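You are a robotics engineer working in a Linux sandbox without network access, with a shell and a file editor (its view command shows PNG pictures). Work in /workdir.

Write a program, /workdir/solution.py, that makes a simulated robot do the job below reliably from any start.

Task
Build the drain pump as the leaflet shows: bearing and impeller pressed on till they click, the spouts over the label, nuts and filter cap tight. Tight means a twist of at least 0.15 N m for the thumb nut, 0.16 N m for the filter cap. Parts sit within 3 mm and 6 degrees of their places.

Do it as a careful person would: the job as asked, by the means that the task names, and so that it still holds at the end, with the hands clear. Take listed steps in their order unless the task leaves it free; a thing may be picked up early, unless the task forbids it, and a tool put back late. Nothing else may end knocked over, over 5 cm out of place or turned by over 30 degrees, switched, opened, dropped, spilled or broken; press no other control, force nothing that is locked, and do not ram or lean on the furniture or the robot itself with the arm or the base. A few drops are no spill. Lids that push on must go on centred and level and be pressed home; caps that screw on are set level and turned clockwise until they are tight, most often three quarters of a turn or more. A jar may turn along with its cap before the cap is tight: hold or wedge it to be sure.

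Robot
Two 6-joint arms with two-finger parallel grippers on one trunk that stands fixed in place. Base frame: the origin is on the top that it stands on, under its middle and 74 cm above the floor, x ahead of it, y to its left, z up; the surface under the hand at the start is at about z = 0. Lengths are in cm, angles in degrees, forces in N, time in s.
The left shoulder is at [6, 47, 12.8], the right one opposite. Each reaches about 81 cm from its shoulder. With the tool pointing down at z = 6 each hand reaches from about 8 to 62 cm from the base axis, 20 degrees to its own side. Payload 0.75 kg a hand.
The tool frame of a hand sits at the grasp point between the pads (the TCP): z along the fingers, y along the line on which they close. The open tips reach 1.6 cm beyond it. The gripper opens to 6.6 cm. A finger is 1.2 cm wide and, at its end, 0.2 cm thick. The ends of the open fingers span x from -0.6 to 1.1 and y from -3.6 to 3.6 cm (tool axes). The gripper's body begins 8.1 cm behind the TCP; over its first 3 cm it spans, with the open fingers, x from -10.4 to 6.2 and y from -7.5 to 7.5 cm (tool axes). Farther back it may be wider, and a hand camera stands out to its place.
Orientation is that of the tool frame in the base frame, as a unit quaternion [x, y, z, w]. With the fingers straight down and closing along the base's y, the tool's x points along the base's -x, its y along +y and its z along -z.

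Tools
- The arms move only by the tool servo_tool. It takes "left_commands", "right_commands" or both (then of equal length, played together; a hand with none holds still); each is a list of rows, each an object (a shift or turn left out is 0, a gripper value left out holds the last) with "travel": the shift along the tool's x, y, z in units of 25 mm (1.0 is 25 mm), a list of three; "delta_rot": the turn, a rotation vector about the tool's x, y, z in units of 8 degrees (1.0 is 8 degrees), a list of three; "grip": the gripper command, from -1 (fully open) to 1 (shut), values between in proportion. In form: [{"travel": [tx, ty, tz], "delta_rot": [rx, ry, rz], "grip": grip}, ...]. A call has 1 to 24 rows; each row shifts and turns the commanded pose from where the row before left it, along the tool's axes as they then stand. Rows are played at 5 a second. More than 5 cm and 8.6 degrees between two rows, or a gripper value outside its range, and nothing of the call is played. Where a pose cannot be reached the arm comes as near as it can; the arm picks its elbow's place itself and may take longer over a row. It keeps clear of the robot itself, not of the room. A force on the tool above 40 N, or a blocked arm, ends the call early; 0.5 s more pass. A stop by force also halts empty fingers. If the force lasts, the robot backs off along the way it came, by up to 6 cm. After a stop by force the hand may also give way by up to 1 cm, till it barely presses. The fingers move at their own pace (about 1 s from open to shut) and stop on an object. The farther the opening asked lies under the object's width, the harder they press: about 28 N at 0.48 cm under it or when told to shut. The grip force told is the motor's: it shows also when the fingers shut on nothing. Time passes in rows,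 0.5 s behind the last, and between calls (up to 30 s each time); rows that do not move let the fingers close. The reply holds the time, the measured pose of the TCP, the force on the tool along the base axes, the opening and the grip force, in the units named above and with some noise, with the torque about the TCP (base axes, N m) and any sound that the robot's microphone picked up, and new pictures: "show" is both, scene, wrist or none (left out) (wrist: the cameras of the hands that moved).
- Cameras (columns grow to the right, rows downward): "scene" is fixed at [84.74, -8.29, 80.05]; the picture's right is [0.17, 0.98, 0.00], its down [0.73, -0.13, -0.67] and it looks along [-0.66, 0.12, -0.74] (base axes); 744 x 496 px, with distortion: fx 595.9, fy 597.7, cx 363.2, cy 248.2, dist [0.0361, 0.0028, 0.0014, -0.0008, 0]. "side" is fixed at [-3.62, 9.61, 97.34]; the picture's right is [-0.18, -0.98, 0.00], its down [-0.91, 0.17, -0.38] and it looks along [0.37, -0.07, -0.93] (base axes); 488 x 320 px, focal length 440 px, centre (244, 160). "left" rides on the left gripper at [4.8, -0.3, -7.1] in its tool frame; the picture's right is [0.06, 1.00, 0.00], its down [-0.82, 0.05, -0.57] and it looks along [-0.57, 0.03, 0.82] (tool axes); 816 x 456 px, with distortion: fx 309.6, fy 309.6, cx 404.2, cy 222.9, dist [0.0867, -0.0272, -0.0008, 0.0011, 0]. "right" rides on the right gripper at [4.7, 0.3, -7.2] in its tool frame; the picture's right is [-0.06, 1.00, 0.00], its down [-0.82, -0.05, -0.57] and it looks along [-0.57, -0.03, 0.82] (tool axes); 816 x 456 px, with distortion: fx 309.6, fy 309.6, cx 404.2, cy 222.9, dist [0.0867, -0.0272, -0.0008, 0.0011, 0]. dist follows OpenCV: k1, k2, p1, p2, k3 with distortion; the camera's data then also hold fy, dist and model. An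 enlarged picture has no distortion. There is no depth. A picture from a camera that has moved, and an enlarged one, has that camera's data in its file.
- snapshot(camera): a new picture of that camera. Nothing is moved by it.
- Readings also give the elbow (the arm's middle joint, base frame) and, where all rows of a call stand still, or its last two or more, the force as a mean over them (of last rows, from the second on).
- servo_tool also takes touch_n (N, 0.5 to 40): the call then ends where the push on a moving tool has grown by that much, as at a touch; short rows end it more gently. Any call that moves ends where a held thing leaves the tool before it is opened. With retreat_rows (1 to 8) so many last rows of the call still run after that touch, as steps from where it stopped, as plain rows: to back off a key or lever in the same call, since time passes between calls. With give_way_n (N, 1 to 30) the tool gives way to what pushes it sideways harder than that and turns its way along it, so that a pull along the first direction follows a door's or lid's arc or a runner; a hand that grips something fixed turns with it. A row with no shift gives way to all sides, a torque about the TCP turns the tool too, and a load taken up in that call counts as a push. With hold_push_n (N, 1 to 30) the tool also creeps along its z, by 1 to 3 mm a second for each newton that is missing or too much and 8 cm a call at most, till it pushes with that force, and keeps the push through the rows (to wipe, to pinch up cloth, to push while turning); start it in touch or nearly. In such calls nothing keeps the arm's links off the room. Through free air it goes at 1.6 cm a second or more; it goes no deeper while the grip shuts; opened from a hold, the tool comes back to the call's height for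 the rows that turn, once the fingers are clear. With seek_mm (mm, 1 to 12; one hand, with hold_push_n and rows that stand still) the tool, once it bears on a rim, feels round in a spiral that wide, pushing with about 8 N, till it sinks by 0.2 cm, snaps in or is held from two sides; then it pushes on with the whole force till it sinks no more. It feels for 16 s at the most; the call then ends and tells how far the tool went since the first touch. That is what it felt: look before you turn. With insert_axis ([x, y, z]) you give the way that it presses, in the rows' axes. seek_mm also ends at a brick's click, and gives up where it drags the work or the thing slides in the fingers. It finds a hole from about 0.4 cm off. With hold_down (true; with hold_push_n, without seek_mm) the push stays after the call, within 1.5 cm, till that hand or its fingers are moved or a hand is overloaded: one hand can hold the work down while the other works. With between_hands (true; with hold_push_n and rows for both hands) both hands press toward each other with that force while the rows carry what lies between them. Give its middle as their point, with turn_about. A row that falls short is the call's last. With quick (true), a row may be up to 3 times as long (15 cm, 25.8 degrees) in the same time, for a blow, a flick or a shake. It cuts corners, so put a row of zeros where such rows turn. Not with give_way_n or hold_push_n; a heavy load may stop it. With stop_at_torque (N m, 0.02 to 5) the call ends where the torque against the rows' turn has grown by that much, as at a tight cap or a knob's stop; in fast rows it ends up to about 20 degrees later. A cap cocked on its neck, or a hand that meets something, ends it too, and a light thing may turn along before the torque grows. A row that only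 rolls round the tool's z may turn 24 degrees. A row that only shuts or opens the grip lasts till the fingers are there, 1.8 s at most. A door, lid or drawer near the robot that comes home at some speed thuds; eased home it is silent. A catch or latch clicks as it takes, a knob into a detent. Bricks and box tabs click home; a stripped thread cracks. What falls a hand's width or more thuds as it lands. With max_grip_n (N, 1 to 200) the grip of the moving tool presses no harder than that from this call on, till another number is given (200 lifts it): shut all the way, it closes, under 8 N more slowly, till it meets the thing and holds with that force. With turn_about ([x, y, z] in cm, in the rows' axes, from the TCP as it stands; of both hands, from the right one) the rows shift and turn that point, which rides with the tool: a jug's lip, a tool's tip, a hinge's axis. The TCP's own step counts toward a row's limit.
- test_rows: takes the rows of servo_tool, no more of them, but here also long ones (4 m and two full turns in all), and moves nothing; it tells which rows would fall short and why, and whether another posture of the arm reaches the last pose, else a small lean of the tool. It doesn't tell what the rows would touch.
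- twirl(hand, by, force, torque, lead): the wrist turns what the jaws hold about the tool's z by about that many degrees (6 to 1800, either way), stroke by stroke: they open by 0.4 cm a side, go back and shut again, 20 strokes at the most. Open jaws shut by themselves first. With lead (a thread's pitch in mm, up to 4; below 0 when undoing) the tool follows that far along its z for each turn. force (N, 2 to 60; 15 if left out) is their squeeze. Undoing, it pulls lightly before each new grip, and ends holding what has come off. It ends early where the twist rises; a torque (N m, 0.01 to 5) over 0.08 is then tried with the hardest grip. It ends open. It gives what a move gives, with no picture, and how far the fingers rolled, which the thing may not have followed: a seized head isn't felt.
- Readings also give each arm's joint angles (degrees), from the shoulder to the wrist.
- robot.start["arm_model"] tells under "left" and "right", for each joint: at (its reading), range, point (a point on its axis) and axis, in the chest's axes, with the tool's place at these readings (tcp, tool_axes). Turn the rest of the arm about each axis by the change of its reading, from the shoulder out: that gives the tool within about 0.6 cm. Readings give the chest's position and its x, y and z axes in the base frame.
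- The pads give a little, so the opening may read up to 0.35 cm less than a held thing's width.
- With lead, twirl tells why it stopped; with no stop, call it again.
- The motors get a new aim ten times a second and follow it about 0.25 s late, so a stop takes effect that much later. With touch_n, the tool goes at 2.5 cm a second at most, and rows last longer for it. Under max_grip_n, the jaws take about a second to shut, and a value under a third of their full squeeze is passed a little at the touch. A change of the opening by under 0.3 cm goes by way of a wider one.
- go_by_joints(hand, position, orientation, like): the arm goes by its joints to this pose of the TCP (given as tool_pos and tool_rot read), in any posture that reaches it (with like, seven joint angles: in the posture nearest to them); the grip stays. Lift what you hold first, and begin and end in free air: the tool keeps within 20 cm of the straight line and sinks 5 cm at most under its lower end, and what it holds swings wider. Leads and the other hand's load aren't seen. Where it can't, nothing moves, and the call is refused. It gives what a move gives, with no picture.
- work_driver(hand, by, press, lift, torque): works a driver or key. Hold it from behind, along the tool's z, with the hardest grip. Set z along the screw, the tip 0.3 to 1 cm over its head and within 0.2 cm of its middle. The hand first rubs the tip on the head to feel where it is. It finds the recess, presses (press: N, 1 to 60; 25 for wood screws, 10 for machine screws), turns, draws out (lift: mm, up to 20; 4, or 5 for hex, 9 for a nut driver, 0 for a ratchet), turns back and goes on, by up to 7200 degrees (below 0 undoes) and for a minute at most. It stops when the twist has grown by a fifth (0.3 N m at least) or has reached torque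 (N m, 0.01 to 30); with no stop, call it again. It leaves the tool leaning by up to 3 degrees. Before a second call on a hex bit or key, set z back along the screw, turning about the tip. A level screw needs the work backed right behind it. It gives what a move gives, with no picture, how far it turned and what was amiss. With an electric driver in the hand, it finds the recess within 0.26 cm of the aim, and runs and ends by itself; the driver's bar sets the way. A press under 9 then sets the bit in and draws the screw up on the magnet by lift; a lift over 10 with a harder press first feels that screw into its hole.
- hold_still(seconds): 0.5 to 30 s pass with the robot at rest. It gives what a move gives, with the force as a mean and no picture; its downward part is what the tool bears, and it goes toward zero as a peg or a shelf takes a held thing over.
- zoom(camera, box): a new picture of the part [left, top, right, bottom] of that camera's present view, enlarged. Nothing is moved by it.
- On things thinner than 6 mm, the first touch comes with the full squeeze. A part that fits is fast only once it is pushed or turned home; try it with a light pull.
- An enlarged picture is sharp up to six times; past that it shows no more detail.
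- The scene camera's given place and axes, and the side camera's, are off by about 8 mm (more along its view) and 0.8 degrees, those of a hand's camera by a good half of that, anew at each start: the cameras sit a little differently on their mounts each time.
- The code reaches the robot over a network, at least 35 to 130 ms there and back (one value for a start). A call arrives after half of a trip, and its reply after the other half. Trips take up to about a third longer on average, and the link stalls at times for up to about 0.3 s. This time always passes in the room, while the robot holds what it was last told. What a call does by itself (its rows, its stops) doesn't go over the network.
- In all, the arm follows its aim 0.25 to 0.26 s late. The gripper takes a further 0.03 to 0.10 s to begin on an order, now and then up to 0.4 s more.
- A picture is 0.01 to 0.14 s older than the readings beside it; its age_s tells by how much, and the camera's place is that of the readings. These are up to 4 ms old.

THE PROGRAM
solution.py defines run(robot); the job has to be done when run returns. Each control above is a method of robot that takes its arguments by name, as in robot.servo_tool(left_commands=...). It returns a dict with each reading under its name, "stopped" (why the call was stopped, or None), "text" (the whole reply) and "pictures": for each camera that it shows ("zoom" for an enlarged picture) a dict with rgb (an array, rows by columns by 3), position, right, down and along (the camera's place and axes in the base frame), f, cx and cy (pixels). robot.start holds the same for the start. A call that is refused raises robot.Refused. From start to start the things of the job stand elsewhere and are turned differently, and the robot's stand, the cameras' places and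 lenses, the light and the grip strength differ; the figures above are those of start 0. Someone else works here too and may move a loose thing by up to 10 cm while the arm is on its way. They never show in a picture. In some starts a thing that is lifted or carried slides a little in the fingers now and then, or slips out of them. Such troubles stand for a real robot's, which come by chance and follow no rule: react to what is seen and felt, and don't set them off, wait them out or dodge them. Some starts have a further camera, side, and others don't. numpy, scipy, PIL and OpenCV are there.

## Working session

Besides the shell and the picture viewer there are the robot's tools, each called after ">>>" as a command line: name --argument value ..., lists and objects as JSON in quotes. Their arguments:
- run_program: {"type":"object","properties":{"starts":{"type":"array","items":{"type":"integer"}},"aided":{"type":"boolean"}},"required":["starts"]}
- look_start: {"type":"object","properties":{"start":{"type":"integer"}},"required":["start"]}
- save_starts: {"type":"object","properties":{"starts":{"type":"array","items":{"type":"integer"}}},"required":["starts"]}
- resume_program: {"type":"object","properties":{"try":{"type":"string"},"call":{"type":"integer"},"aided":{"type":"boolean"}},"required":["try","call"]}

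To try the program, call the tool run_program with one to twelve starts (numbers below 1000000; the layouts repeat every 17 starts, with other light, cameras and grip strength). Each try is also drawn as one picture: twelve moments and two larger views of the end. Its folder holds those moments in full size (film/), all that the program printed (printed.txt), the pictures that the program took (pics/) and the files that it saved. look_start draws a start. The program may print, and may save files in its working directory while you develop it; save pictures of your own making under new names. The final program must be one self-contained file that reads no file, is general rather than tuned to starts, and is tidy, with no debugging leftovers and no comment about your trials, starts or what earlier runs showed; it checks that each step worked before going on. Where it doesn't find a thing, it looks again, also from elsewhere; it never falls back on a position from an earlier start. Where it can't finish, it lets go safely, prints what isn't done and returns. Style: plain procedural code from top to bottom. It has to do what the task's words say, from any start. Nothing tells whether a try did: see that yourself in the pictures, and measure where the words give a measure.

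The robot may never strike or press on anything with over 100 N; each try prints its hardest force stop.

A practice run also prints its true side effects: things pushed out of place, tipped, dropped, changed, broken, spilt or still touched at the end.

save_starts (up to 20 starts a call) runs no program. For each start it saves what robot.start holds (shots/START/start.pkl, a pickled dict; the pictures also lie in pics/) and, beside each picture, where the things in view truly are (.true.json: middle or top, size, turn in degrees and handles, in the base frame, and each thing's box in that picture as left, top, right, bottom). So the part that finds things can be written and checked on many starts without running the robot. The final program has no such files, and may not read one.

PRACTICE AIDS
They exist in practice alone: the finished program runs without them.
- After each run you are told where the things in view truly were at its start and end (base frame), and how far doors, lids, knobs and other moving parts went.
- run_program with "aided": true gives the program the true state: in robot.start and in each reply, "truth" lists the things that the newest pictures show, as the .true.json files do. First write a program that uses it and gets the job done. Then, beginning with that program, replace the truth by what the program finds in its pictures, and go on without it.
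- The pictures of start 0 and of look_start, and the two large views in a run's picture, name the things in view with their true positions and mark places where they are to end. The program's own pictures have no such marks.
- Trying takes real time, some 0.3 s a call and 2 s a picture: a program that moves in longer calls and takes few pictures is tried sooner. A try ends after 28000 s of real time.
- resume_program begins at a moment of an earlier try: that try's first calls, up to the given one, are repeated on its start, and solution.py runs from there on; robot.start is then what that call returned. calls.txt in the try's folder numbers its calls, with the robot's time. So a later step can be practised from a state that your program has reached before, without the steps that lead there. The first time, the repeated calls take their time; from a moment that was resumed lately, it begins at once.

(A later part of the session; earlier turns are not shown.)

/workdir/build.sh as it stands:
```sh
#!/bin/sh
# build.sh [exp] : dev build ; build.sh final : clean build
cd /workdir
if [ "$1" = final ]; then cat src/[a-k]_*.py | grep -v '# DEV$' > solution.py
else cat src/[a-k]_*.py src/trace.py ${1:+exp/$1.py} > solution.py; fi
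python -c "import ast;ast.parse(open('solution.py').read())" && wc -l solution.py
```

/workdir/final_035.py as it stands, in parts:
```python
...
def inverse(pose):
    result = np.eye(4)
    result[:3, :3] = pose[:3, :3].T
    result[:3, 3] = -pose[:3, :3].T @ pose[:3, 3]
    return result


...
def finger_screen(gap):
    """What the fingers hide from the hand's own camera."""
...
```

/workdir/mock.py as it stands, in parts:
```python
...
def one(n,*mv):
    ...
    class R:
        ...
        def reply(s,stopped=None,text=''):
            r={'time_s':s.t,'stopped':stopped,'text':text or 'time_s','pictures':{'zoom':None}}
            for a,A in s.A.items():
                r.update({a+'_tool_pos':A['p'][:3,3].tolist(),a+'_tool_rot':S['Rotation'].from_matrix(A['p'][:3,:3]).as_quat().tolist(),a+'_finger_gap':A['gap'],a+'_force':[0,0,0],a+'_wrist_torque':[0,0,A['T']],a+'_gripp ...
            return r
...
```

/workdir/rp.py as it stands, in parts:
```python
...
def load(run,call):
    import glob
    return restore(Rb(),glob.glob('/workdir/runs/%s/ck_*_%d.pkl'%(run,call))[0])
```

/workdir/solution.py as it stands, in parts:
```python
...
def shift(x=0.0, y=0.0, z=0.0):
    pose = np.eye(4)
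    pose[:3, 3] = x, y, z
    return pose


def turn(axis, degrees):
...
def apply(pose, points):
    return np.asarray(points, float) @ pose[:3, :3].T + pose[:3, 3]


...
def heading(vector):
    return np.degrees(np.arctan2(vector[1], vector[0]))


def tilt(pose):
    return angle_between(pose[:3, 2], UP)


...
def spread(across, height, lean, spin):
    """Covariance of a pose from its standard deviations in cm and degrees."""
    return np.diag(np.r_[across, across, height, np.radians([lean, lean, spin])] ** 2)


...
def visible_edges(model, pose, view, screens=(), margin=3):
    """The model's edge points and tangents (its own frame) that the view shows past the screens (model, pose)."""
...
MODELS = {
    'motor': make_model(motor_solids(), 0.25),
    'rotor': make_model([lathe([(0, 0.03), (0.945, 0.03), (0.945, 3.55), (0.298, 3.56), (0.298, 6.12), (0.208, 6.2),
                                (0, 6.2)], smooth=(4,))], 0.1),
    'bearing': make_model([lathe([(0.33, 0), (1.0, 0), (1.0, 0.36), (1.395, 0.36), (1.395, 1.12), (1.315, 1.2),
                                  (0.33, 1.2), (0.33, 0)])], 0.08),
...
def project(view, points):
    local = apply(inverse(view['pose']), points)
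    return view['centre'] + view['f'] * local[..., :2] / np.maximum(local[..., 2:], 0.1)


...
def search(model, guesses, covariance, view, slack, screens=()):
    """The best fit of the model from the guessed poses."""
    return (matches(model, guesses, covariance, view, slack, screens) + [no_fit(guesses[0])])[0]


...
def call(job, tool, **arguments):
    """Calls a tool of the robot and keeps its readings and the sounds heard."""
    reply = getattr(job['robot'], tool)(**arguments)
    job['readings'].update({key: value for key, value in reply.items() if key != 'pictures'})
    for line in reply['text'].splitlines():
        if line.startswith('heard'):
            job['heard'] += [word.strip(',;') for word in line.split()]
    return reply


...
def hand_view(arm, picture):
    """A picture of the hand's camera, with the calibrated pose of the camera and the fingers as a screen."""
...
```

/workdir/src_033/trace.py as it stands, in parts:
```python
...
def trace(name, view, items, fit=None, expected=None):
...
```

View /workdir/pics/m.png

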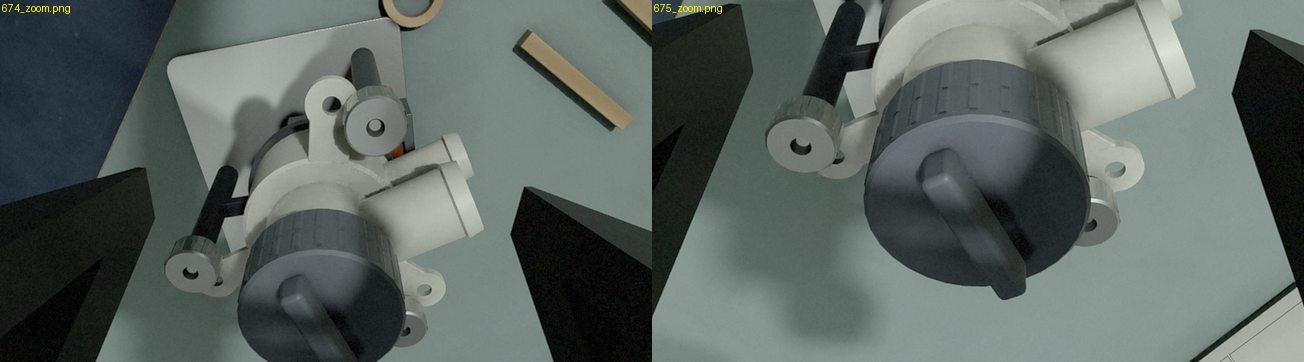

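```bash
cd /workdir && P=runs/035_start126/pics; python mont.py pics/m.png 3 0.62 0 $P/217_zoom.png $P/222_zoom.png $P/223_zoom.png $P/224_zoom.png $P/226_zoom.png $P/233_zoom.png $P/234_zoom.png $P/250_zoom.png $P/251_zoom.png; sed -n 190,222p runs/035_start126/calls.txt | tr '\n' ';'; sed -n 1,70p src/c_models.py
```

```text
190 238.4 s zoom;191 242.2 s servo_tool;192 247.2 s servo_tool;193 247.3 s zoom;194 247.5 s zoom;195 248.1 s zoom;196 251.1 s servo_tool;197 251.2 s zoom;198 252.5 s servo_tool;199 254.1 s servo_tool;200 255.9 s servo_tool;201 257.3 s servo_tool;202 261.9 s servo_tool;203 261.9 s zoom;204 262.2 s zoom;205 263.9 s servo_tool;206 264.8 s servo_tool;207 265.8 s servo_tool;208 266.9 s servo_tool;209 268.0 s servo_tool;210 269.0 s servo_tool;211 269.9 s servo_tool;212 270.9 s servo_tool;213 272.2 s servo_tool;214 273.4 s servo_tool;215 274.7 s servo_tool;216 275.8 s servo_tool;217 277.2 s servo_tool;218 279.0 s servo_tool;219 279.0 s zoom;220 279.3 s zoom;221 283.3 s servo_tool;222 283.3 s zoom;# ---------------------------------------------------------------- the parts of the kit

POST_CIRCLE = 5.6
POSTS = [turn('z', angle) @ shift(y=POST_CIRCLE) for angle in (0, 120, 240)]


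def motor_solids():
    """The origin lies under the bore; the label faces -y."""
    corners = [(5.8, 6.2), (-5.8, 6.2), (-5.8, -4.0), (5.8, -4.0)]
    plate = [(x + 0.78 * np.cos(a), y + 0.78 * np.sin(a), z) for k, (x, y) in enumerate(corners)
             for a in np.radians(90 * k + np.arange(0, 91, 22.5)) for z in (0.03, 0.28)]
    solids = [block(plate),
              lathe([(0, 4.0), (3.7, 4.0), (3.7, 4.59), (2.7, 4.59), (2.7, 5.28), (2.58, 5.4), (2.39, 5.4),
                     (2.39, 4.59), (1.065, 4.59), (1.065, 0.4), (0, 0.4)], smooth=(9,)),
              box((-2.2, 2.2), (-2, 2), (0.3, 3.9), drawn=False),
              box((-3.1, 3.1), (-4.0, -1.2), (0.3, 3.4), drawn=False),
              box((-2.44, 2.44), (-4.78, -4.03), (0.3, 2.84))]
    for post in POSTS:
        solids.append(lathe([(0.59, 0.3), (0.59, 7.63), (0.293, 7.63), (0.293, 9.2), (0.193, 9.3), (0, 9.3)],
                            post, (3,)))
        solids.append(box((-0.385, 0.385), (-2.0, -0.4), (4.02, 4.585), post))
    return solids


def housing_solids(place):
    """The spouts face -y."""
    solids = [lathe([(0, 0.06), (3.5, 0.06), (3.5, 3.33), (3.3, 3.5), (2.5, 3.5), (2.5, 7.59), (1.98, 7.59),
                     (1.98, 3.5), (1.25, 3.5), (1.25, 0.5), (0, 0.5)], place, (3, 7, 9))]
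    for post in (place @ post for post in POSTS):
        solids.append(lathe([(0.354, 3.1), (1.005, 3.1), (1.005, 3.47), (0.354, 3.47), (0.354, 3.1)], post))
        solids.append(box((-0.79, 0.79), (-2.5, -0.6), (3.105, 3.465), post))
        solids.append(box((-0.76, 0.76), (-2.5, -0.6), (3.05, 3.52), post, drawn=False))
    for height, radius, end in ((5.1, 1.4, 6.2), (1.8, 1.0, 6.77)):
        solids.append(lathe([(radius, 2.2), (radius, end - 0.62), (radius + 0.12, end - 0.6), (radius, end),
                             (radius - 0.21, end), (radius - 0.21, 2.2)], place @ shift(z=height) @ turn('x', 90),
                            (0, 1, 5)))
    return solids


MODELS = {
    'motor': make_model(motor_solids(), 0.25),
    'rotor': make_model([lathe([(0, 0.03), (0.945, 0.03), (0.945, 3.55), (0.298, 3.56), (0.298, 6.12), (0.208, 6.2),
                                (0, 6.2)], smooth=(4,))], 0.1),
    'bearing': make_model([lathe([(0.33, 0), (1.0, 0), (1.0, 0.36), (1.395, 0.36), (1.395, 1.12), (1.315, 1.2),
                                  (0.33, 1.2), (0.33, 0)])], 0.08),
    'impeller': make_model([lathe([(0, 1.2), (0.33, 0.03), (1.7, 0.03), (1.7, 0.285), (0.6, 0.285), (0.6, 1.57),
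                                   (0, 1.57)])]
                           + [box((0.4, 1.695), (-0.113, 0.113), (0.285, 1.51), turn('z', angle))
                              for angle in (0, 90, 180, 270)], 0.1),
    'ring': make_model([lathe([(2.755, 0.07), (3.1, 0.07), (3.1, 0.43), (2.755, 0.43), (2.755, 0.07)])], 0.2),
    'housing': make_model(housing_solids(shift()), 0.2),
    'nut': make_model([lathe([(0.33, 0.05), (0.7, 0), (0.7, 0.4), (1.1, 0.4), (1.1, 1.52), (1.02, 1.6), (0.33, 1.6),
                              (0.33, 0.05)])], 0.07),
    'filter': make_model([lathe([(0, 0), (1.7, 0), (1.905, 0.21), (0, 0.21)]),
                          lathe([(1.75, 3.5), (1.75, 0.2)], smooth=(0, 1)),
                          {'edges': [apply(turn('z', angle), [(1.885, y, 0.35), (1.885, y, 3.5)])
                                     for angle in range(0, 360, 30) for y in (-0.145, 0.145)]},
                          lathe([(0, 3.5), (1.905, 3.5), (1.905, 3.76), (1.85, 3.81), (0, 3.81)], smooth=(3,)),
                          box((-1.075, 1.075), (-0.233, 0.233), (3.81, 5.18))], 0.14),
    'cap': make_model([lathe([(0, 2.4), (2.58, 0.05), (2.895, 0.05), (2.895, 2.68), (2.775, 2.8), (0, 2.8)]),
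                       box((-2.115, 2.115), (-0.385, 0.385), (2.8, 3.88))], 0.15),
    'collar': make_model([lathe([(0.99, 0), (1.405, 0), (1.405, 0.7), (0.99, 0.7), (0.99, 0)])], 0.1),
    'pump': make_model(motor_solids() + housing_solids(shift(z=4.56)), 0.25),
}
SYMMETRY = {'motor': 360, 'rotor': 0, 'bearing': 0, 'impeller': 90, 'ring': 0, 'housing': 360, 'nut': 0, 'filter': 180,
            'cap': 180, 'collar': 0, 'pump': 360}
# The ranges of log(red / green) and log(blue / green); parts that aren't listed are grey.
GREY = ((-0.5, 0.25), (-0.4, 0.3))
COLOURS = {'bearing': ((-0.15, 0.7), (-3.0, -0.5)), 'impeller': ((-2.5, -0.4), (-1.5, -0.1)),
           'ring': ((0.15, 2.2), (-0.8, 0.2)), 'filter': ((-1.8, -0.25), (0.2, 1.2)),
```

View /workdir/pics/m.png

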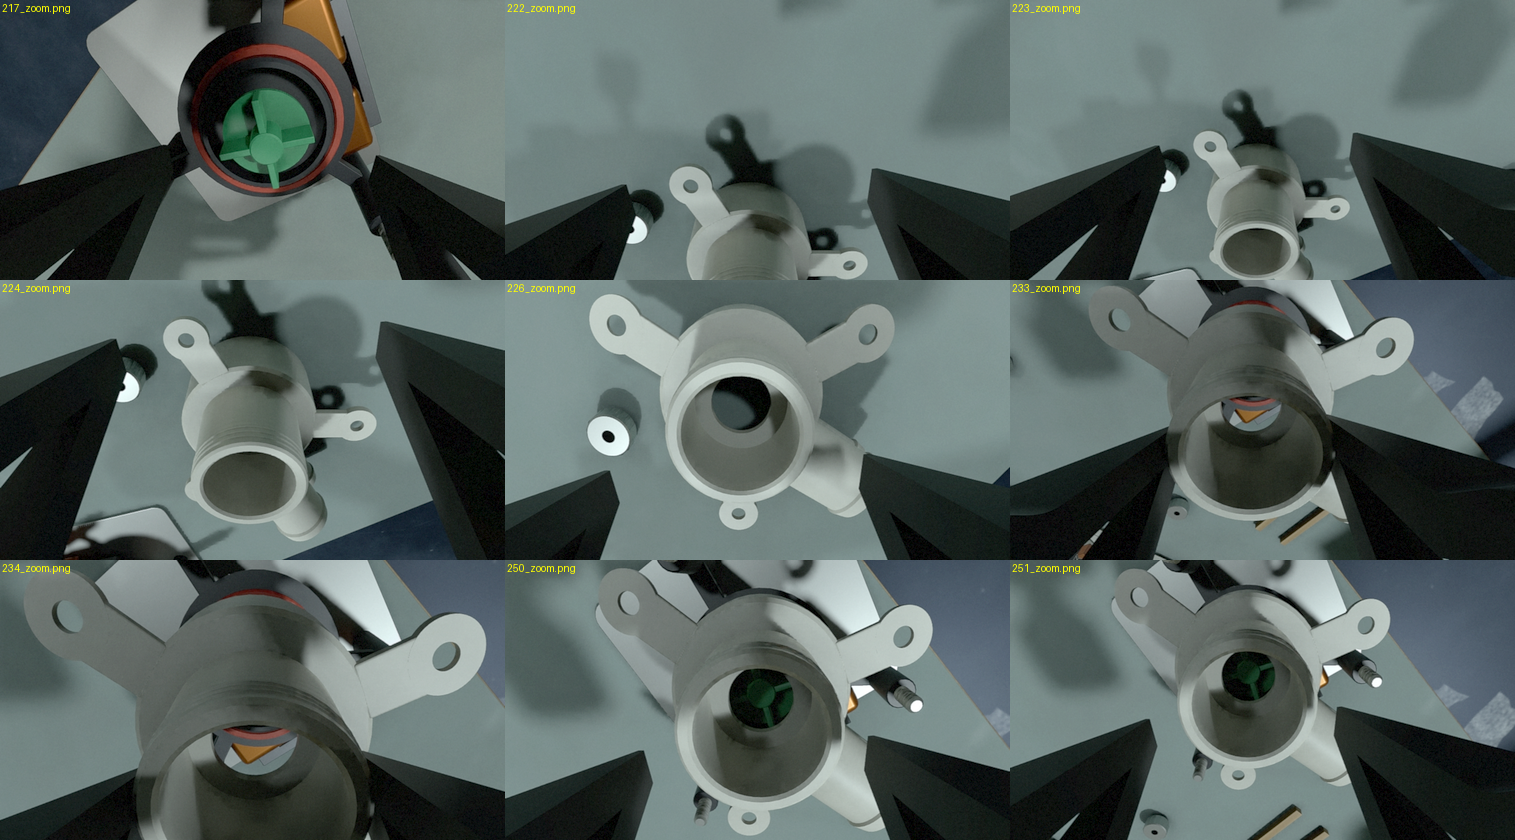

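```bash
cd /workdir && ls exp && cmp solution.py final_035.py; cat > exp/tohousing.py <<'E'
_fasten0 = fasten
def fasten(job, kind, site):
    raise RuntimeError('DEV stop after housing')
E
./build.sh tohousing; grep -A14 "FIT housing" runs/034_start112/log.txt | cut -c1-170; grep -h "MISFIT housing" runs/0[23]*/log.txt | tail -45 | cut -c1-130
```

```text
_res.py
cal1.py
col.py
e1.py
e2.py
e3.py
e4.py
e5.py
e6.py
e7.py
e8.py
e9.py
giveup_held.py
giveup_missing.py
id1.py
lib2.py
lib4.py
look1.py
tort.py
trunk.py
undo.py
2241 solution.py
[192 240s] FIT housing right lean 0.00
[195 247s]  #094 housing s=0.81 p=0.81 n=499 [ 38.56 -18.75   0.84] tilt 0.2 d [-0.02  0.01 -0.06  0.2   0.13 -0.02]
[197 250s]    down [ 38.57 -18.77   6.89] right [ 38.59 -18.79   6.85] axis [-0.19 -0.11] gap 6.53 gf 0.00 F [-0.5, 0.8, 2.9] T [-0.01, 0.1, -0.11] q [40.5 18.6 92.8 -0. 
[198 252s]    shut right [ 38.58 -18.8    6.76] axis [-0.19 -0.12] gap 4.86 gf 32.00 F [-1.0, -1.0, 3.4] T [0.16, -0.15, 0.11] q [40.5 18.6 92.9 -0.  68.3 70.5]
[203 265s]  #095 held housing s=0.79 p=0.78 n=426 [22.97 -0.26  8.74] tilt 4.6 d [ 0.25 -0.07 -0.14 -1.03 -3.33  2.72]
[204 265s]  #096 motor s=0.91 p=0.43 n=81 [22.91  0.32  0.87] tilt 0.5 d [-0.05  0.01 -0.04  0.2  -0.48  0.06]
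[205 268s]    trimmed [22.88  0.29  7.1 ] right [22.92  0.25  7.95] axis [-0.28 -0.45] gap 4.86 gf 31.70 F [-1.0, 1.1, 2.0] T [-0.08, -0.01, 0.05] q [ 69.   29.8  60.9   
[206 269s]    neared -0.10 right [22.76  0.14  6.99] axis [0.28 0.53] gap 4.86 gf 32.30 F [-2.1, -1.7, 0.4] T [0.1, 0.0, 0.08] q [ 69.1  30.7  61.1   3.6  89.1 -94.4]
[207 270s]    entered -0.65 right [22.8   0.17  6.45] axis [0.43 0.87] gap 4.86 gf 32.40 F [-1.0, -1.6, 1.3] T [0.0, -0.03, 0.06] q [ 69.   31.3  61.2   3.7  88.8 -94.3]
[209 272s]    pressed -0.02 right [22.83  0.23  5.44] axis [0.55 0.98] gap 4.86 gf 32.10 F [-4.8, -8.7, 3.3] T [0.3, -0.27, -0.08] q [ 69.   31.8  62.3   3.8  87.3 -94.5]
[212 276s]  #097 motor s=0.84 p=0.64 n=148 [22.94  0.32  0.88] tilt 0.4 d [ 0.04  0.02 -0.02  0.01 -0.27  0.01]
[213 276s]  #098 fitted housing s=0.83 p=0.83 n=465 [22.9   0.39  5.38] tilt 0.4 d [-0.02  0.08 -0.07  0.27 -0.1  -0.05]
[213 276s] MISFIT housing felt True seen (array([-0.09,  0.01, -0.07]), np.float64(0.3))
[213 276s] CHECKPOINT nut real 566 cpu 39
[213 276s] FIT nut right lean 0.00
[215 282s]  #099 nut s=0.83 p=0.84 n=301 [ 36.71 -30.39   0.96] tilt 0.1 d [ 0.02 -0.03  0.03  0.09 -0.13 -0.02]
[217 285s]    down [ 36.7  -30.38   1.58] right [ 36.64 -30.34   1.61] axis [0.09 0.11] gap 3.86 gf 0.10 F [0.5, 0.2, 3.6] T [-0.05, 0.08, -0.06] q [ 28.6  10.4 116.6  -0
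[218 286s]    shut right [ 36.6  -30.35   1.56] axis [0.09 0.11] gap 2.00 gf 33.20 F [2.2, 0.5, 5.0] T [-0.01, 0.08, -0.08] q [ 28.6  10.4 116.7  -0.1  53.    2.7]
[221 291s]  #100 held nut s=0.80 p=0.80 n=239 [21.79 -5.13 12.17] tilt 1.3 d [-0.01 -0.    0.02  0.03  0.2  -0.02]
[222 291s]  #101 pump s=0.74 p=0.74 n=556 [22.98  0.27  0.86] tilt 0.6 d [ 0.06 -0.03 -0.04 -0.38 -0.35 -0.23]
[223 293s]    trimmed [21.57 -5.14 10.2 ] right [21.53 -5.13 10.7 ] axis [-0.33  0.1 ] gap 2.00 gf 32.90 F [0.1, 2.0, 2.3] T [-0.09, -0.03, 0.06] q [69.9 19.4 82.6 -0.6 7
[224 294s]    neared 0.17 right [21.53 -5.14 10.37] axis [-0.04  0.29] gap 2.00 gf 32.80 F [-0.9, 0.5, 2.8] T [-0.03, -0.05, -0.01] q [69.8 19.7 82.7 -0.4 77.9  8.8]
[225 296s]    entered -0.72 right [21.52 -5.25  9.49] axis [0.36 1.37] gap 2.00 gf 33.30 F [-3.5, -4.9, 3.4] T [0.09, -0.1, -0.08] q [69.7 20.8 82.9 -0.4 77.8  8.7]
[226 297s]    pressed -0.05 right [21.52 -5.25  9.48] axis [0.36 1.37] gap 2.00 gf 32.20 F [-3.2, -8.0, 8.8] T [0.09, -0.14, -0.1] q [69.7 20.8 82.9 -0.4 77.8  8.7]
[229 300s]  #102 pump s=0.76 p=0.76 n=593 [22.97  0.26  0.83] tilt 0.5 d [-0.   -0.01 -0.07 -0.25 -0.23 -0.03]
[230 300s]  #103 fitted nut s=0.87 p=0.89 n=292 [21.49 -5.2   9.52] tilt 0.7 d [-0.07 -0.03  0.   -0.47  0.58 -0.02]
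[230 300s] MISFIT nut felt True seen (array([0.06, 0.05, 0.  ]), np.float64(0.7))
[254 340s] MISFIT housing felt True seen (array([-0.02, -0.02, -0.02]), np.float64(0.1))
[260 329s] MISFIT housing felt True seen (array([-0.06,  0.04, -0.02]), np.float64(0.2))
[225 327s] MISFIT housing felt True seen (array([-0.06,  0.05,  0.05]), np.float64(0.2))
[252 324s] MISFIT housing felt True seen (array([ 0.08,  0.03, -0.02]), np.float64(0.2))
[304 521s] MISFIT housing felt True seen (array([-0.03,  0.07, -0.02]), np.float64(0.2))
[238 305s] MISFIT housing felt True seen (array([-0.04, -0.02, -0.04]), np.float64(0.1))
[257 393s] MISFIT housing felt True seen (array([-0.07,  0.02, -0.01]), np.float64(0.1))
[249 317s] MISFIT housing felt True seen (array([-0.05,  0.03,  0.01]), np.float64(0.1))
[217 279s] MISFIT housing felt True seen (array([ 0.03, -0.02, -0.04]), np.float64(0.1))
[385 572s] MISFIT housing felt True seen (array([ 0.  ,  0.09, -0.01]), np.float64(0.0))
[286 359s] MISFIT housing felt True seen (array([-0.06,  0.02, -0.04]), np.float64(0.1))
[249 311s] MISFIT housing felt True seen (array([ 0.06,  0.05, -0.07]), np.float64(0.4))
[263 352s] MISFIT housing felt True seen (array([ 0.07, -0.01, -0.09]), np.float64(0.2))
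[259 392s] MISFIT housing felt True seen (array([-0.04, -0.04,  0.01]), np.float64(0.2))
[195 274s] MISFIT housing felt True seen (array([ 0.04,  0.07, -0.01]), np.float64(0.3))
[215 256s] MISFIT housing felt True seen (array([ 0.03, -0.02, -0.05]), np.float64(0.1))
[196 225s] MISFIT housing felt True seen (array([-0.01,  0.01, -0.01]), np.float64(0.1))
[283 564s] MISFIT housing felt True seen (array([-0.01,  0.02, -0.01]), np.float64(0.1))
[404 610s] MISFIT housing felt True seen (array([ 0.07, -0.06, -0.08]), np.float64(0.1))
[198 267s] MISFIT housing felt True seen (array([ 0.07, -0.01, -0.08]), np.float64(0.2))
[220 339s] MISFIT housing felt True seen (array([-0.04, -0.01,  0.09]), np.float64(0.2))
[265 334s] MISFIT housing felt True seen (array([ 0.03, -0.02, -0.01]), np.float64(0.2))
[233 332s] MISFIT housing felt True seen (array([-0.02, -0.04, -0.05]), np.float64(0.0))
[240 298s] MISFIT housing felt True seen (array([ 0.06,  0.05, -0.05]), np.float64(0.1))
[257 320s] MISFIT housing felt True seen (array([ 0.06, -0.05, -0.09]), np.float64(0.3))
[236 317s] MISFIT housing felt True seen (array([-0.08, -0.04, -0.01]), np.float64(0.1))
[234 315s] MISFIT housing felt True seen (array([ 0.09, -0.  , -0.02]), np.float64(0.1))
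[215 262s] MISFIT housing felt True seen (array([-0.01,  0.03, -0.07]), np.float64(0.2))
[223 266s] MISFIT housing felt True seen (array([ 0.03,  0.08, -0.07]), np.float64(0.2))
[229 307s] MISFIT housing felt True seen (array([-0.06, -0.01, -0.03]), np.float64(0.1))
[209 299s] MISFIT housing felt True seen (array([-0.05, -0.02, -0.05]), np.float64(0.0))
[228 295s] MISFIT housing felt True seen (array([-0.09,  0.02, -0.04]), np.float64(0.1))
[283 423s] MISFIT housing felt True seen (array([ 0.05,  0.07, -0.07]), np.float64(0.1))
[226 321s] MISFIT housing felt False seen (array([-0.01,  0.  , -0.03]), np.float64(0.1))
[242 303s] MISFIT housing felt True seen (array([-0.06,  0.02, -0.07]), np.float64(0.2))
[255 370s] MISFIT housing felt True seen (array([-0.11, -0.  ,  0.  ]), np.float64(0.1))
[213 276s] MISFIT housing felt True seen (array([-0.09,  0.01, -0.07]), np.float64(0.3))
[224 289s] MISFIT housing felt True seen (array([-0.07,  0.08, -0.04]), np.float64(0.0))
[259 341s] MISFIT housing felt True seen (array([-0.05,  0.03, -0.02]), np.float64(0.0))
[262 343s] MISFIT housing felt True seen (array([-0.04,  0.04, -0.09]), np.float64(0.4))
[264 410s] MISFIT housing felt True seen (array([ 0.11,  0.04, -0.08]), np.float64(0.1))
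[248 332s] MISFIT housing felt True seen (array([-0.02,  0.04, -0.04]), np.float64(0.3))
[214 272s] MISFIT housing felt False seen (array([0.02, 0.02, 0.  ]), np.float64(0.3))
[290 392s] MISFIT housing felt True seen (array([-0.03, -0.  , -0.04]), np.float64(0.1))
[201 281s] MISFIT housing felt True seen (array([ 0.04,  0.  , -0.06]), np.float64(0.1))
```

>>> run_program --starts '[126]'

```text
start 126: the program ran to its end; ended at 280 s after 216 calls; force stops 0; side effects: none; picture: runs/036_start126/film.png
truly, at the start (base frame, cm): pump motor middle [23.8, -3.5, 5.6], turned -166.0 degrees; magnet rotor middle [24.9, -22.1, 4.0], turned -50.0 degrees; seal ring middle [34.1, 14.8, 2.0], turned -91.0 degrees; pump housing middle [37.4, -24.3, 4.7], turned -91.0 degrees; fluff filter middle [29.3, 30.8, 3.5], turned 5.0 degrees; brass bearing middle [25.8, 23.4, 1.5], turned 54.0 degrees; impeller middle [18.1, 24.1, 1.7], turned 129.0 degrees; thumb nut middle [26.8, -42.6, 1.7], turned -94.0 degrees; thumb nut middle [40.6, 3.8, 1.7], turned -9.0 degrees; thumb nut middle [36.1, -15.0, 1.7], turned -113.0 degrees; filter cap middle [18.1, -35.8, 2.9], turned 109.0 degrees; drain pump kit board middle [42.3, -3.8, 0.9], turned -91.0 degrees; leaflet middle [59.4, -4.1, 14.2], turned -91.0 degrees
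truly, at the end (base frame, cm): pump motor middle [21.9, -0.4, 5.6], turned 164.0 degrees; magnet rotor middle [22.1, 0.7, 4.6], turned -59.0 degrees; seal ring middle [22.1, 0.6, 5.8], turned -92.0 degrees; pump housing middle [22.1, 0.7, 9.3], turned 164.0 degrees; fluff filter middle [29.3, 30.8, 3.5], turned 5.0 degrees; brass bearing middle [22.2, 0.6, 5.8], turned 2.0 degrees; impeller middle [22.1, 0.6, 7.2], turned 150.0 degrees; thumb nut middle [26.8, -42.6, 1.7], turned -94.0 degrees; thumb nut middle [40.6, 3.8, 1.7], turned -9.0 degrees; thumb nut middle [36.1, -15.0, 1.7], turned -113.0 degrees; filter cap middle [18.1, -35.8, 2.9], turned 109.0 degrees
Stopped: DEV stop after housing. Not done: nut, nut, nut, filter, cap.
```

```bash
cd /workdir && cp final_035.py solution.py; grep -A16 "FIT housing" runs/036_start126/log.txt | cut -c1-150; ls runs/036_start126 | head -20; cat > t20.py <<'E'
import pickle, glob, json, numpy as np, cv2
import final_035 as S
from final_035 import *
np.set_printoptions(precision=2, suppress=True, linewidth=200)
D=np.array([1,1,1,57.3,57.3,57.3])
job=pickle.load(open(glob.glob('runs/036_start126/ck_housing*')[0],'rb'))[0]
L,R=job['arms']
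def V(n,arm,gap):
    f='runs/035_start126/pics/%d_zoom.json'%n
    p=json.load(open(f)); p['rgb']=cv2.imread(f[:-4]+'png')[:,:,::-1]
    job['readings'][arm['name']+'_finger_gap']=gap
    return hand_view(arm,p)
ims=[]
def show(v,items,text):
    im=(255*(v['image'][:,:,::-1]/255)**0.65).astype('uint8').copy()
    for (m,p),c in zip(items,((0,255,0),(0,0,255),(255,0,0))):
        for x,y in project(v,apply(p,visible_edges(m,p,v,v['screens'])[0])): cv2.circle(im,(int(x),int(y)),1,c,-1)
    cv2.putText(im,text,(5,18),0,.6,(0,255,255),1); ims.append(im)
def P(name,fit): print(name,'s%.2f p%.2f n%d'%(fit['score'],fit['proof'],fit['count']),fit['pose'][:3,3],'yaw %.1f tilt %.1f'%(heading(fit['pose'][:3,0]),tilt(fit['pose'])))
M,H=MODELS['motor'],MODELS['housing']
def wide(model,v,place,yaws,screens=()):
    fits=[search(model,[shift(*place)@turn('z',y)],spread(1,.5,2,3),v,2.0,screens) for y in yaws]
    return max(fits,key=lambda f:f['proof'])
for n,arm,gap in((194,L,4),(205,L,6.2),(217,L,6.6)):
    v=V(n,arm,gap); m=wide(M,v,(23,0,.9),range(120,200,4)); P('motor %d'%n,m)
show(v,[(M,m['pose'])],'217')
v=V(226,R,6.6); h=wide(H,v,(33,-18,.9),range(0,360,5)); P('housing 226',h); show(v,[(H,h['pose'])],'226'); print('tool',v['tool'][:3,3],heading(v['tool'][:3,0]))
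v=V(233,R,4.9); hh=wide(H,v,v['tool'][:3,3]-(0,0,7.6),range(140,220,4)); P('held 233',hh); show(v,[(H,hh['pose']),(M,m['pose'])],'233'); print('tool',v['tool'][:3,3],heading(v['tool'][:3,0]))
v=V(234,R,4.9); show(v,[(H,hh['pose']),(M,m['pose'])],'234')
v=V(250,R,5.8); h2=wide(H,v,(23,0,5.46),range(140,220,4)); P('housing 250',h2); m2=wide(M,v,(23,0,.9),range(120,220,4),[(H,h2['pose'])]); P('motor 250',m2); show(v,[(H,h2['pose']),(M,m2['pose'])],'250');print('tool',v['tool'][:3,3],heading(v['tool'][:3,0]))
v=V(251,R,5.8); e=m2['pose']@shift(z=4.56)
fit=search(H,[e@shift(z=r) for r in (0,.6,1.4)],spread(.08,.6,2,6),v,.7,[(M,m2['pose'])]); P('fitted near',fit); show(v,[(H,fit['pose'])],'251')
cv2.imwrite('pics/m.png',np.vstack([np.hstack(ims[k:k+2]) for k in (0,2,4)]))
pickle.dump((m,h,hh,h2,m2),open('a.pkl','wb'))
E
python t20.py
```

```text
[181 230s] FIT housing right lean 0.00
[184 239s]  #079 housing s=0.81 p=0.83 n=521 [ 37.88 -24.36   0.94] tilt 0.1 d [-0.   -0.09  0.04  0.01  0.04 -0.05]
[186 242s]    down [ 37.8  -24.32   6.91] right [ 37.71 -24.17   6.82] axis [-0.11 -0.08] gap 6.59 gf 0.10 F [1.1, 0.4, 2.8] T [-0.01, 0.14, 0.04] q [
[187 244s]    shut right [ 37.74 -24.23   6.75] axis [-0.3   0.09] gap 4.88 gf 22.40 F [1.9, 0.6, 4.8] T [-0.03, 0.1, -0.16] q [  36.2   11.3  103.9  
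[191 251s]  #080 held housing s=0.75 p=0.74 n=442 [22.98  0.53  9.06] tilt 0.9 d [ 0.03  0.    0.07 -0.02 -0.14  0.25]
[192 251s]  #081 motor s=0.79 p=0.72 n=203 [22.58  0.53  0.85] tilt 0.2 d [-0.   -0.04 -0.06 -0.18 -0.15  0.03]
[197 257s]    trimmed [22.57  0.53  7.09] right [22.6  0.5  7.9] axis [ 0.11 -0.2 ] gap 4.88 gf 23.30 F [3.7, 12.5, 0.5] T [0.1, 0.01, 0.02] q [70.4 3
[198 258s]    neared 0.11 right [22.7   0.33  7.21] axis [0.51 0.6 ] gap 4.88 gf 23.00 F [-2.0, -4.8, 0.2] T [0.08, -0.03, 0.05] q [70.1 32.1 58.9  0.
[203 263s]    trimmed [22.57  0.53  7.09] right [22.58  0.52  7.67] axis [ 0.06 -0.1 ] gap 4.88 gf 23.10 F [4.1, 8.9, 1.2] T [0.13, -0.02, -0.04] q [7
[204 264s]    neared 0.15 right [22.43  0.28  7.25] axis [0.4  0.55] gap 4.88 gf 22.80 F [-0.5, -4.9, -0.5] T [0.09, 0.04, -0.06] q [70.4 31.6 59.6  0
[207 267s]    trimmed [22.57  0.53  7.09] right [22.54  0.5   7.78] axis [-0.22  0.28] gap 4.88 gf 23.10 F [-3.3, -11.1, -4.2] T [0.1, -0.01, -0.01] q
[208 268s]    neared -0.13 right [22.52  0.42  6.97] axis [-0.05  1.36] gap 4.88 gf 22.70 F [-4.3, -12.0, -4.0] T [0.06, 0.02, 0.08] q [70.8 32.8 58.2
[209 270s]    entered -0.52 right [22.51  0.54  6.58] axis [0.01 1.51] gap 4.88 gf 22.70 F [-1.5, -5.1, -0.1] T [-0.13, 0.0, -0.05] q [70.8 33.3 58.1 
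[211 272s]    pressed 0.04 right [22.59  0.59  5.5 ] axis [0.11 1.55] gap 4.88 gf 22.80 F [-2.2, -7.2, 7.4] T [0.13, 0.02, -0.17] q [70.7 33.7 59.5 -0
[214 275s]  #082 motor s=0.77 p=0.75 n=200 [22.63  0.56  0.85] tilt 0.2 d [ 0.05  0.03 -0.04 -0.17 -0.04  0.17]
[215 275s]  #083 fitted housing s=0.76 p=0.77 n=474 [22.58  0.62  5.39] tilt 0.3 d [-0.04  0.05 -0.06 -0.13 -0.15 -0.01]
[215 275s] MISFIT housing felt True seen (array([ 0.05, -0.04, -0.06]), np.float64(0.2))
[215 275s] CHECKPOINT nut real 413 cpu 37
[216 280s] FINISH ['nut', 'nut', 'nut', 'filter', 'cap'] MB 318 real 415 cpu 37
calls.txt
ck_bearing_106.pkl
ck_housing_181.pkl
ck_impeller_138.pkl
ck_motor_58.pkl
ck_nut_215.pkl
ck_ring_160.pkl
ck_rotor_82.pkl
film
film.png
log.txt
pics
printed.txt
solution.py
tr
trace.pkl
motor 194 s0.59 p0.62 n762 [22.94 -0.27  0.9 ] yaw 164.3 tilt 0.2
motor 205 s0.54 p0.56 n577 [22.92 -0.21  0.93] yaw 164.3 tilt 0.1
motor 217 s0.67 p0.68 n617 [22.86 -0.36  0.95] yaw 162.9 tilt 0.1
housing 226 s0.82 p0.84 n570 [ 31.46 -20.04   0.9 ] yaw -95.5 tilt 0.1
tool [ 31.36 -19.76  13.04] -59.760742159675324
held 233 s0.73 p0.73 n461 [23.24 -0.2   9.4 ] yaw -176.2 tilt 1.0
tool [23.33  0.04 16.78] -136.70852544327528
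housing 250 s0.78 p0.79 n518 [22.94 -0.38  5.47] yaw -174.8 tilt 0.2
motor 250 s0.80 p0.77 n236 [22.93 -0.4   0.91] yaw 162.9 tilt 0.3
tool [23.29 -0.1  15.9 ] -134.67182783392835
fitted near s0.45 p0.49 n478 [22.92 -0.34  5.43] yaw 164.2 tilt 0.2
```

View /workdir/pics/m.png

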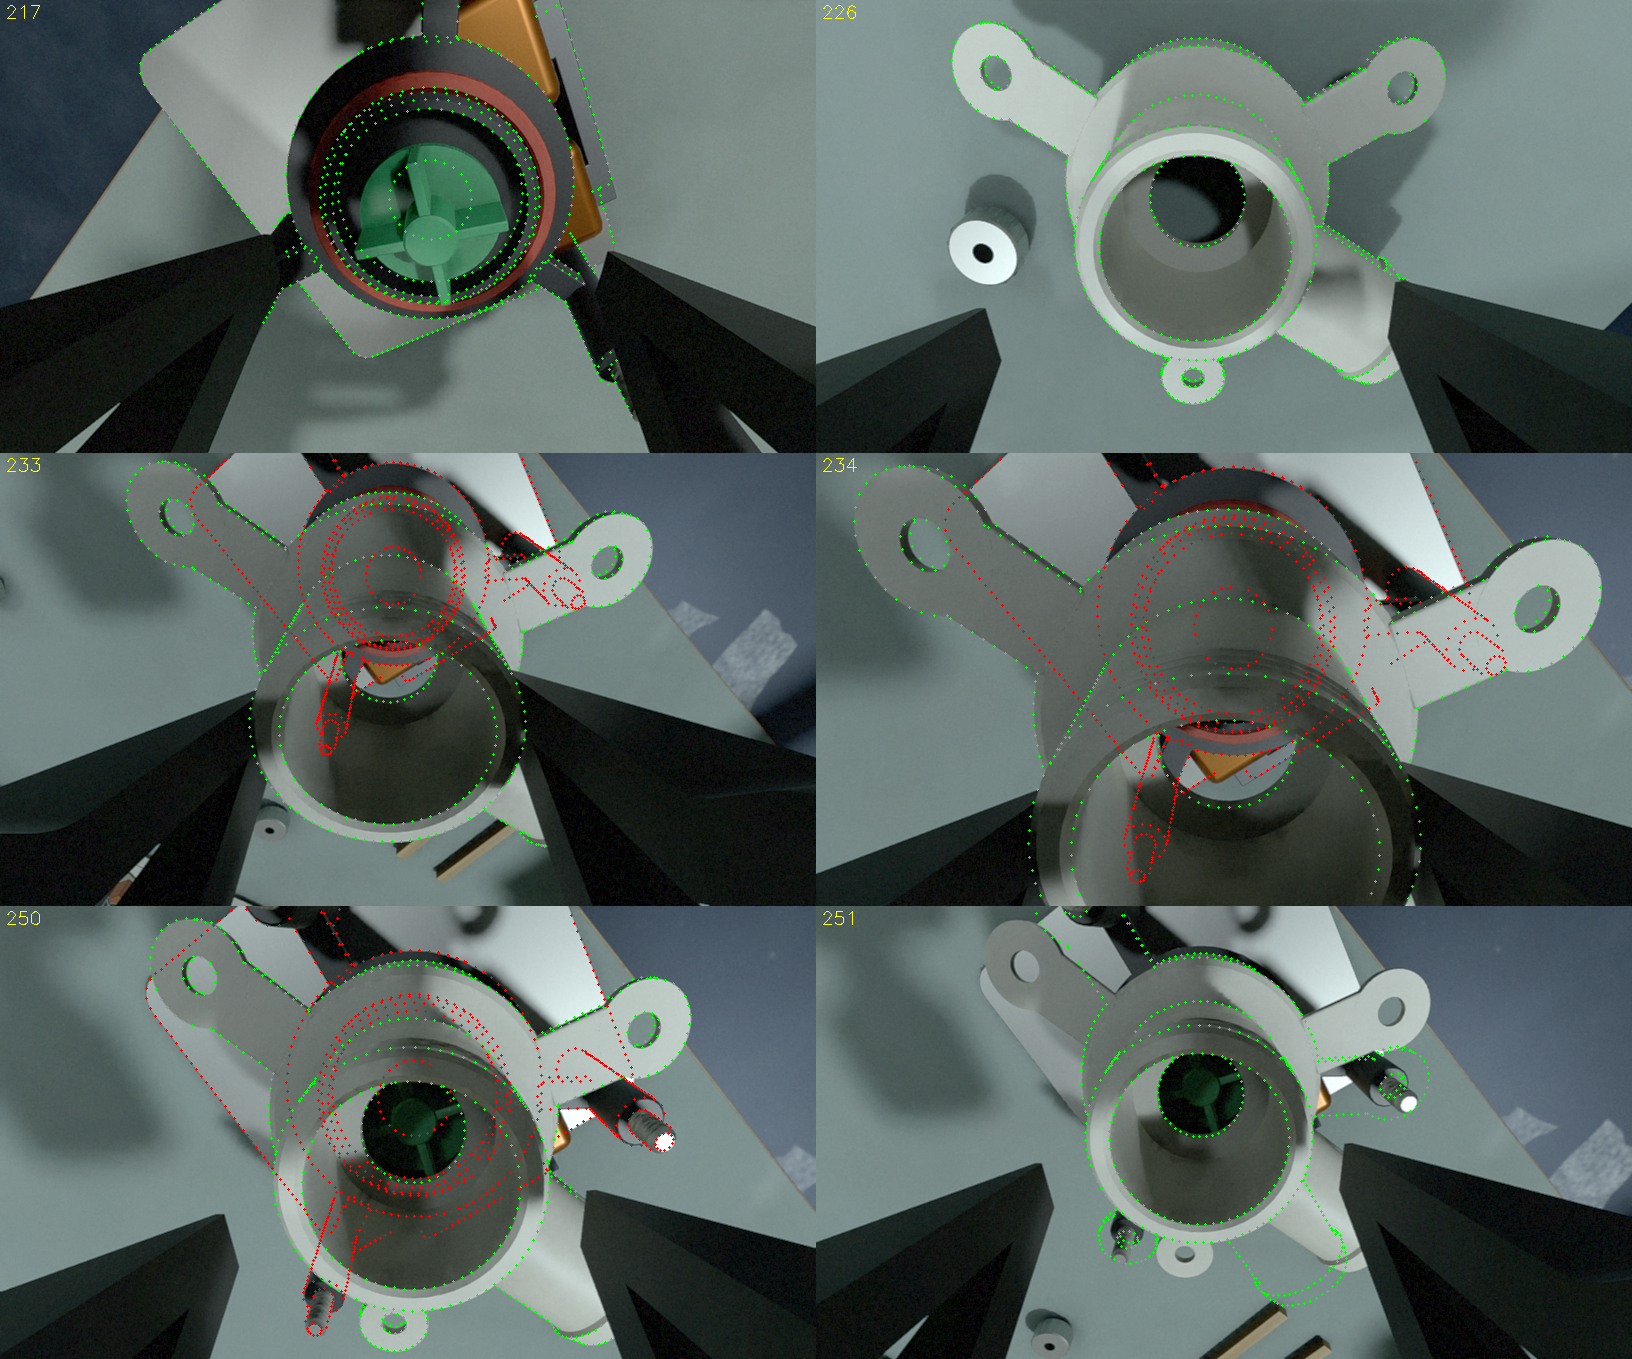

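```bash
cd /workdir && cat > t21.py <<'E'
import pickle, glob, sys, time, numpy as np, cv2
from final_035 import *
cv2.setNumThreads(1)
np.set_printoptions(precision=2, suppress=True, linewidth=200)
rng=np.random.default_rng(0)
rows={}
for d in sorted(glob.glob('runs/03[014]*'))[int(sys.argv[1])::2]:
    f=open(d+'/trace.pkl','rb'); done={}
    while True:
        try: t=pickle.load(f)
        except Exception: break
        name=t['name']
        if name not in('housing','held housing','fitted housing','motor','pump','held motor') or not t['fit'] or t['fit']['score']<0.42: continue
        done[name]=done.get(name,0)+1
        if done[name]>(2 if name in('housing','motor') else 1): continue
        kind=name.split()[-1]; model=MODELS[kind]
        v=dict(t['view']); v['image']=cv2.imdecode(t['jpg'],1).astype('float32'); v['fields']={}; v['screens']=[(finger_screen(t['gap']),v['tool'])]
        cov=spread(.3,.3,2,4); true=t['fit']['pose']
        wrong=search(model,[true@turn('z',rng.choice([-1,1])*rng.choice([rng.uniform(10,40),120]))],cov,v,0.6)
        t0=time.process_time()
        fix=search(model,[wrong['pose']@turn('z',s) for s in range(0,360,4)],cov,v,0.5)
        err=lambda p:abs(heading((inverse(true)@p)[:3,0]))
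        row=(t['fit']['score'],t['fit']['proof'],wrong['score'],wrong['proof'],err(wrong['pose']),fix['score'],fix['proof']-wrong['proof'],err(fix['pose']),time.process_time()-t0)
        rows.setdefault((name,row[4]>90),[]).append(row)
        if row[7]>1: print(d,t['n'],name,np.array(row),flush=True)
for k,r in sorted(rows.items()): print(k,len(r)); print(np.percentile(r,[0,50,100],axis=0))
E
(timeout 280 python t21.py 0 > /tmp/o0 & timeout 280 python t21.py 1 > /tmp/o1; wait); cat /tmp/o0 /tmp/o1
```

```text
('fitted housing', np.False_) 7
[[ 0.7   0.73  0.33  0.38 15.57  0.66  0.27  0.    1.05]
 [ 0.77  0.79  0.41  0.45 30.09  0.75  0.31  0.01  1.22]
 [ 0.83  0.85  0.45  0.5  38.12  0.79  0.35  0.01  1.37]]
('fitted housing', np.True_) 8
[[  0.7    0.74   0.49   0.51 119.95   0.67   0.13   0.     0.84]
 [  0.77   0.79   0.59   0.61 120.     0.75   0.16   0.     1.06]
 [  0.8    0.83   0.63   0.64 120.02   0.77   0.2    0.02   1.33]]
('held housing', np.False_) 7
[[ 0.69  0.69  0.33  0.34 10.53  0.68  0.14  0.    1.04]
 [ 0.73  0.72  0.42  0.44 29.62  0.73  0.31  0.    1.2 ]
 [ 0.77  0.79  0.51  0.55 40.64  0.77  0.37  0.01  1.29]]
('held housing', np.True_) 8
[[  0.71   0.69   0.55   0.56 119.99   0.71   0.07   0.     0.85]
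 [  0.75   0.76   0.66   0.65 120.     0.75   0.11   0.     0.94]
 [  0.78   0.78   0.71   0.68 120.04   0.78   0.19   0.01   1.37]]
('held motor', np.False_) 6
[[ 0.55  0.57  0.29  0.29 11.99  0.55  0.19  0.    0.83]
 [ 0.66  0.68  0.42  0.42 19.09  0.65  0.26  0.01  1.06]
 [ 0.76  0.79  0.56  0.55 35.19  0.76  0.28  0.16  1.33]]
('held motor', np.True_) 9
[[  0.51   0.52   0.47   0.49 119.98   0.51   0.03   0.     0.85]
 [  0.72   0.73   0.66   0.67 120.     0.71   0.06   0.     1.04]
 [  0.76   0.79   0.7    0.71 120.04   0.76   0.15   0.02   1.27]]
('housing', np.False_) 16
[[ 0.74  0.77  0.21  0.26 11.41  0.74  0.26  0.    0.9 ]
 [ 0.81  0.82  0.38  0.43 30.09  0.81  0.4   0.    1.19]
 [ 0.88  0.89  0.49  0.55 41.97  0.88  0.51  0.01  1.41]]
('housing', np.True_) 14
[[  0.76   0.77   0.53   0.57 119.88   0.76   0.07   0.     0.93]
 [  0.81   0.83   0.62   0.63 120.01   0.81   0.19   0.     1.15]
 [  0.83   0.85   0.78   0.75 120.09   0.83   0.27   0.     1.46]]
('motor', np.False_) 14
[[ 0.6   0.62  0.26  0.28 12.2   0.6   0.31  0.    1.01]
 [ 0.7   0.71  0.34  0.32 32.14  0.7   0.39  0.    1.34]
 [ 0.77  0.76  0.37  0.37 39.37  0.78  0.46  0.02  1.51]]
('motor', np.True_) 16
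[[  0.63   0.63   0.45   0.44 119.91   0.63   0.09   0.     0.86]
 [  0.73   0.74   0.58   0.58 119.99   0.72   0.17   0.     1.07]
 [  0.81   0.8    0.72   0.69 120.04   0.81   0.22   0.05   1.55]]
('pump', np.False_) 5
[[ 0.72  0.75  0.28  0.3  14.15  0.66  0.32  0.01  1.63]
 [ 0.79  0.77  0.29  0.31 26.87  0.7   0.4   0.01  2.38]
 [ 0.83  0.84  0.32  0.35 39.1   0.76  0.47  0.04  3.22]]
('pump', np.True_) 10
[[  0.62   0.65   0.36   0.39 119.67   0.57   0.18   0.     1.29]
 [  0.72   0.73   0.43   0.42 119.97   0.67   0.26   0.01   1.99]
 [  0.91   0.92   0.5    0.48 120.25   0.85   0.38   0.02   3.48]]
('fitted housing', np.False_) 7
[[ 0.73  0.75  0.37  0.39 14.15  0.69  0.24  0.    0.99]
 [ 0.79  0.8   0.46  0.49 31.8   0.76  0.28  0.    1.26]
 [ 0.83  0.83  0.51  0.55 37.49  0.8   0.34  0.02  1.35]]
('fitted housing', np.True_) 8
[[  0.69   0.72   0.52   0.54 119.97   0.65   0.12   0.     0.87]
 [  0.78   0.8    0.6    0.62 119.98   0.75   0.15   0.     1.27]
 [  0.85   0.86   0.68   0.7  120.01   0.82   0.22   0.01   1.34]]
('held housing', np.False_) 8
[[ 0.69  0.69  0.35  0.37 14.11  0.69  0.23  0.    0.97]
 [ 0.76  0.76  0.45  0.47 30.27  0.76  0.28  0.    1.22]
 [ 0.8   0.81  0.52  0.53 39.22  0.8   0.37  0.    1.31]]
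('held housing', np.True_) 7
[[  0.69   0.7    0.51   0.53 119.97   0.68   0.09   0.     1.15]
 [  0.74   0.75   0.61   0.62 119.99   0.74   0.13   0.     1.26]
 [  0.79   0.78   0.69   0.7  120.01   0.79   0.19   0.01   1.34]]
('held motor', np.False_) 5
[[ 0.49  0.5   0.22  0.22 12.36  0.49  0.25  0.    0.87]
 [ 0.56  0.58  0.32  0.33 21.09  0.55  0.27  0.01  1.18]
 [ 0.63  0.65  0.39  0.4  36.44  0.63  0.29  0.01  1.32]]
('held motor', np.True_) 10
[[  0.5    0.5    0.42   0.4  119.77   0.5    0.05   0.     0.9 ]
 [  0.67   0.7    0.58   0.58 120.01   0.67   0.12   0.01   1.24]
 [  0.77   0.79   0.66   0.67 120.28   0.77   0.16   0.02   1.33]]
('housing', np.False_) 15
[[ 0.75  0.76  0.37  0.43 10.69  0.75  0.32  0.    0.87]
 [ 0.82  0.83  0.42  0.47 24.96  0.82  0.37  0.    1.32]
 [ 0.87  0.87  0.47  0.51 39.51  0.87  0.42  0.    1.41]]
('housing', np.True_) 15
[[  0.77   0.79   0.55   0.56 119.95   0.77   0.09   0.     1.02]
 [  0.82   0.83   0.63   0.64 120.     0.82   0.2    0.     1.33]
 [  0.85   0.87   0.74   0.74 120.11   0.85   0.25   0.01   1.45]]
('motor', np.False_) 15
[[ 0.55  0.57  0.2   0.22 12.74  0.55  0.27  0.    1.03]
 [ 0.66  0.67  0.32  0.32 34.02  0.66  0.36  0.01  1.44]
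 [ 0.81  0.84  0.55  0.57 40.26  0.81  0.45  0.06  1.54]]
('motor', np.True_) 15
[[  0.56   0.61   0.41   0.45 119.92   0.56   0.08   0.     1.02]
 [  0.75   0.73   0.58   0.58 120.     0.75   0.15   0.     1.31]
 [  0.8    0.82   0.7    0.69 120.12   0.8    0.21   0.01   1.54]]
('pump', np.False_) 5
[[ 0.66  0.66  0.23  0.26 12.25  0.59  0.34  0.    1.79]
 [ 0.76  0.77  0.26  0.32 26.35  0.73  0.39  0.    2.9 ]
 [ 0.84  0.85  0.31  0.35 39.98  0.75  0.43  0.02  3.36]]
('pump', np.True_) 10
[[  0.68   0.67   0.3    0.34 119.24   0.61   0.18   0.     1.22]
 [  0.73   0.75   0.39   0.41 119.99   0.67   0.28   0.01   3.28]
 [  0.84   0.83   0.49   0.49 120.32   0.73   0.34   0.03   3.59]]
```

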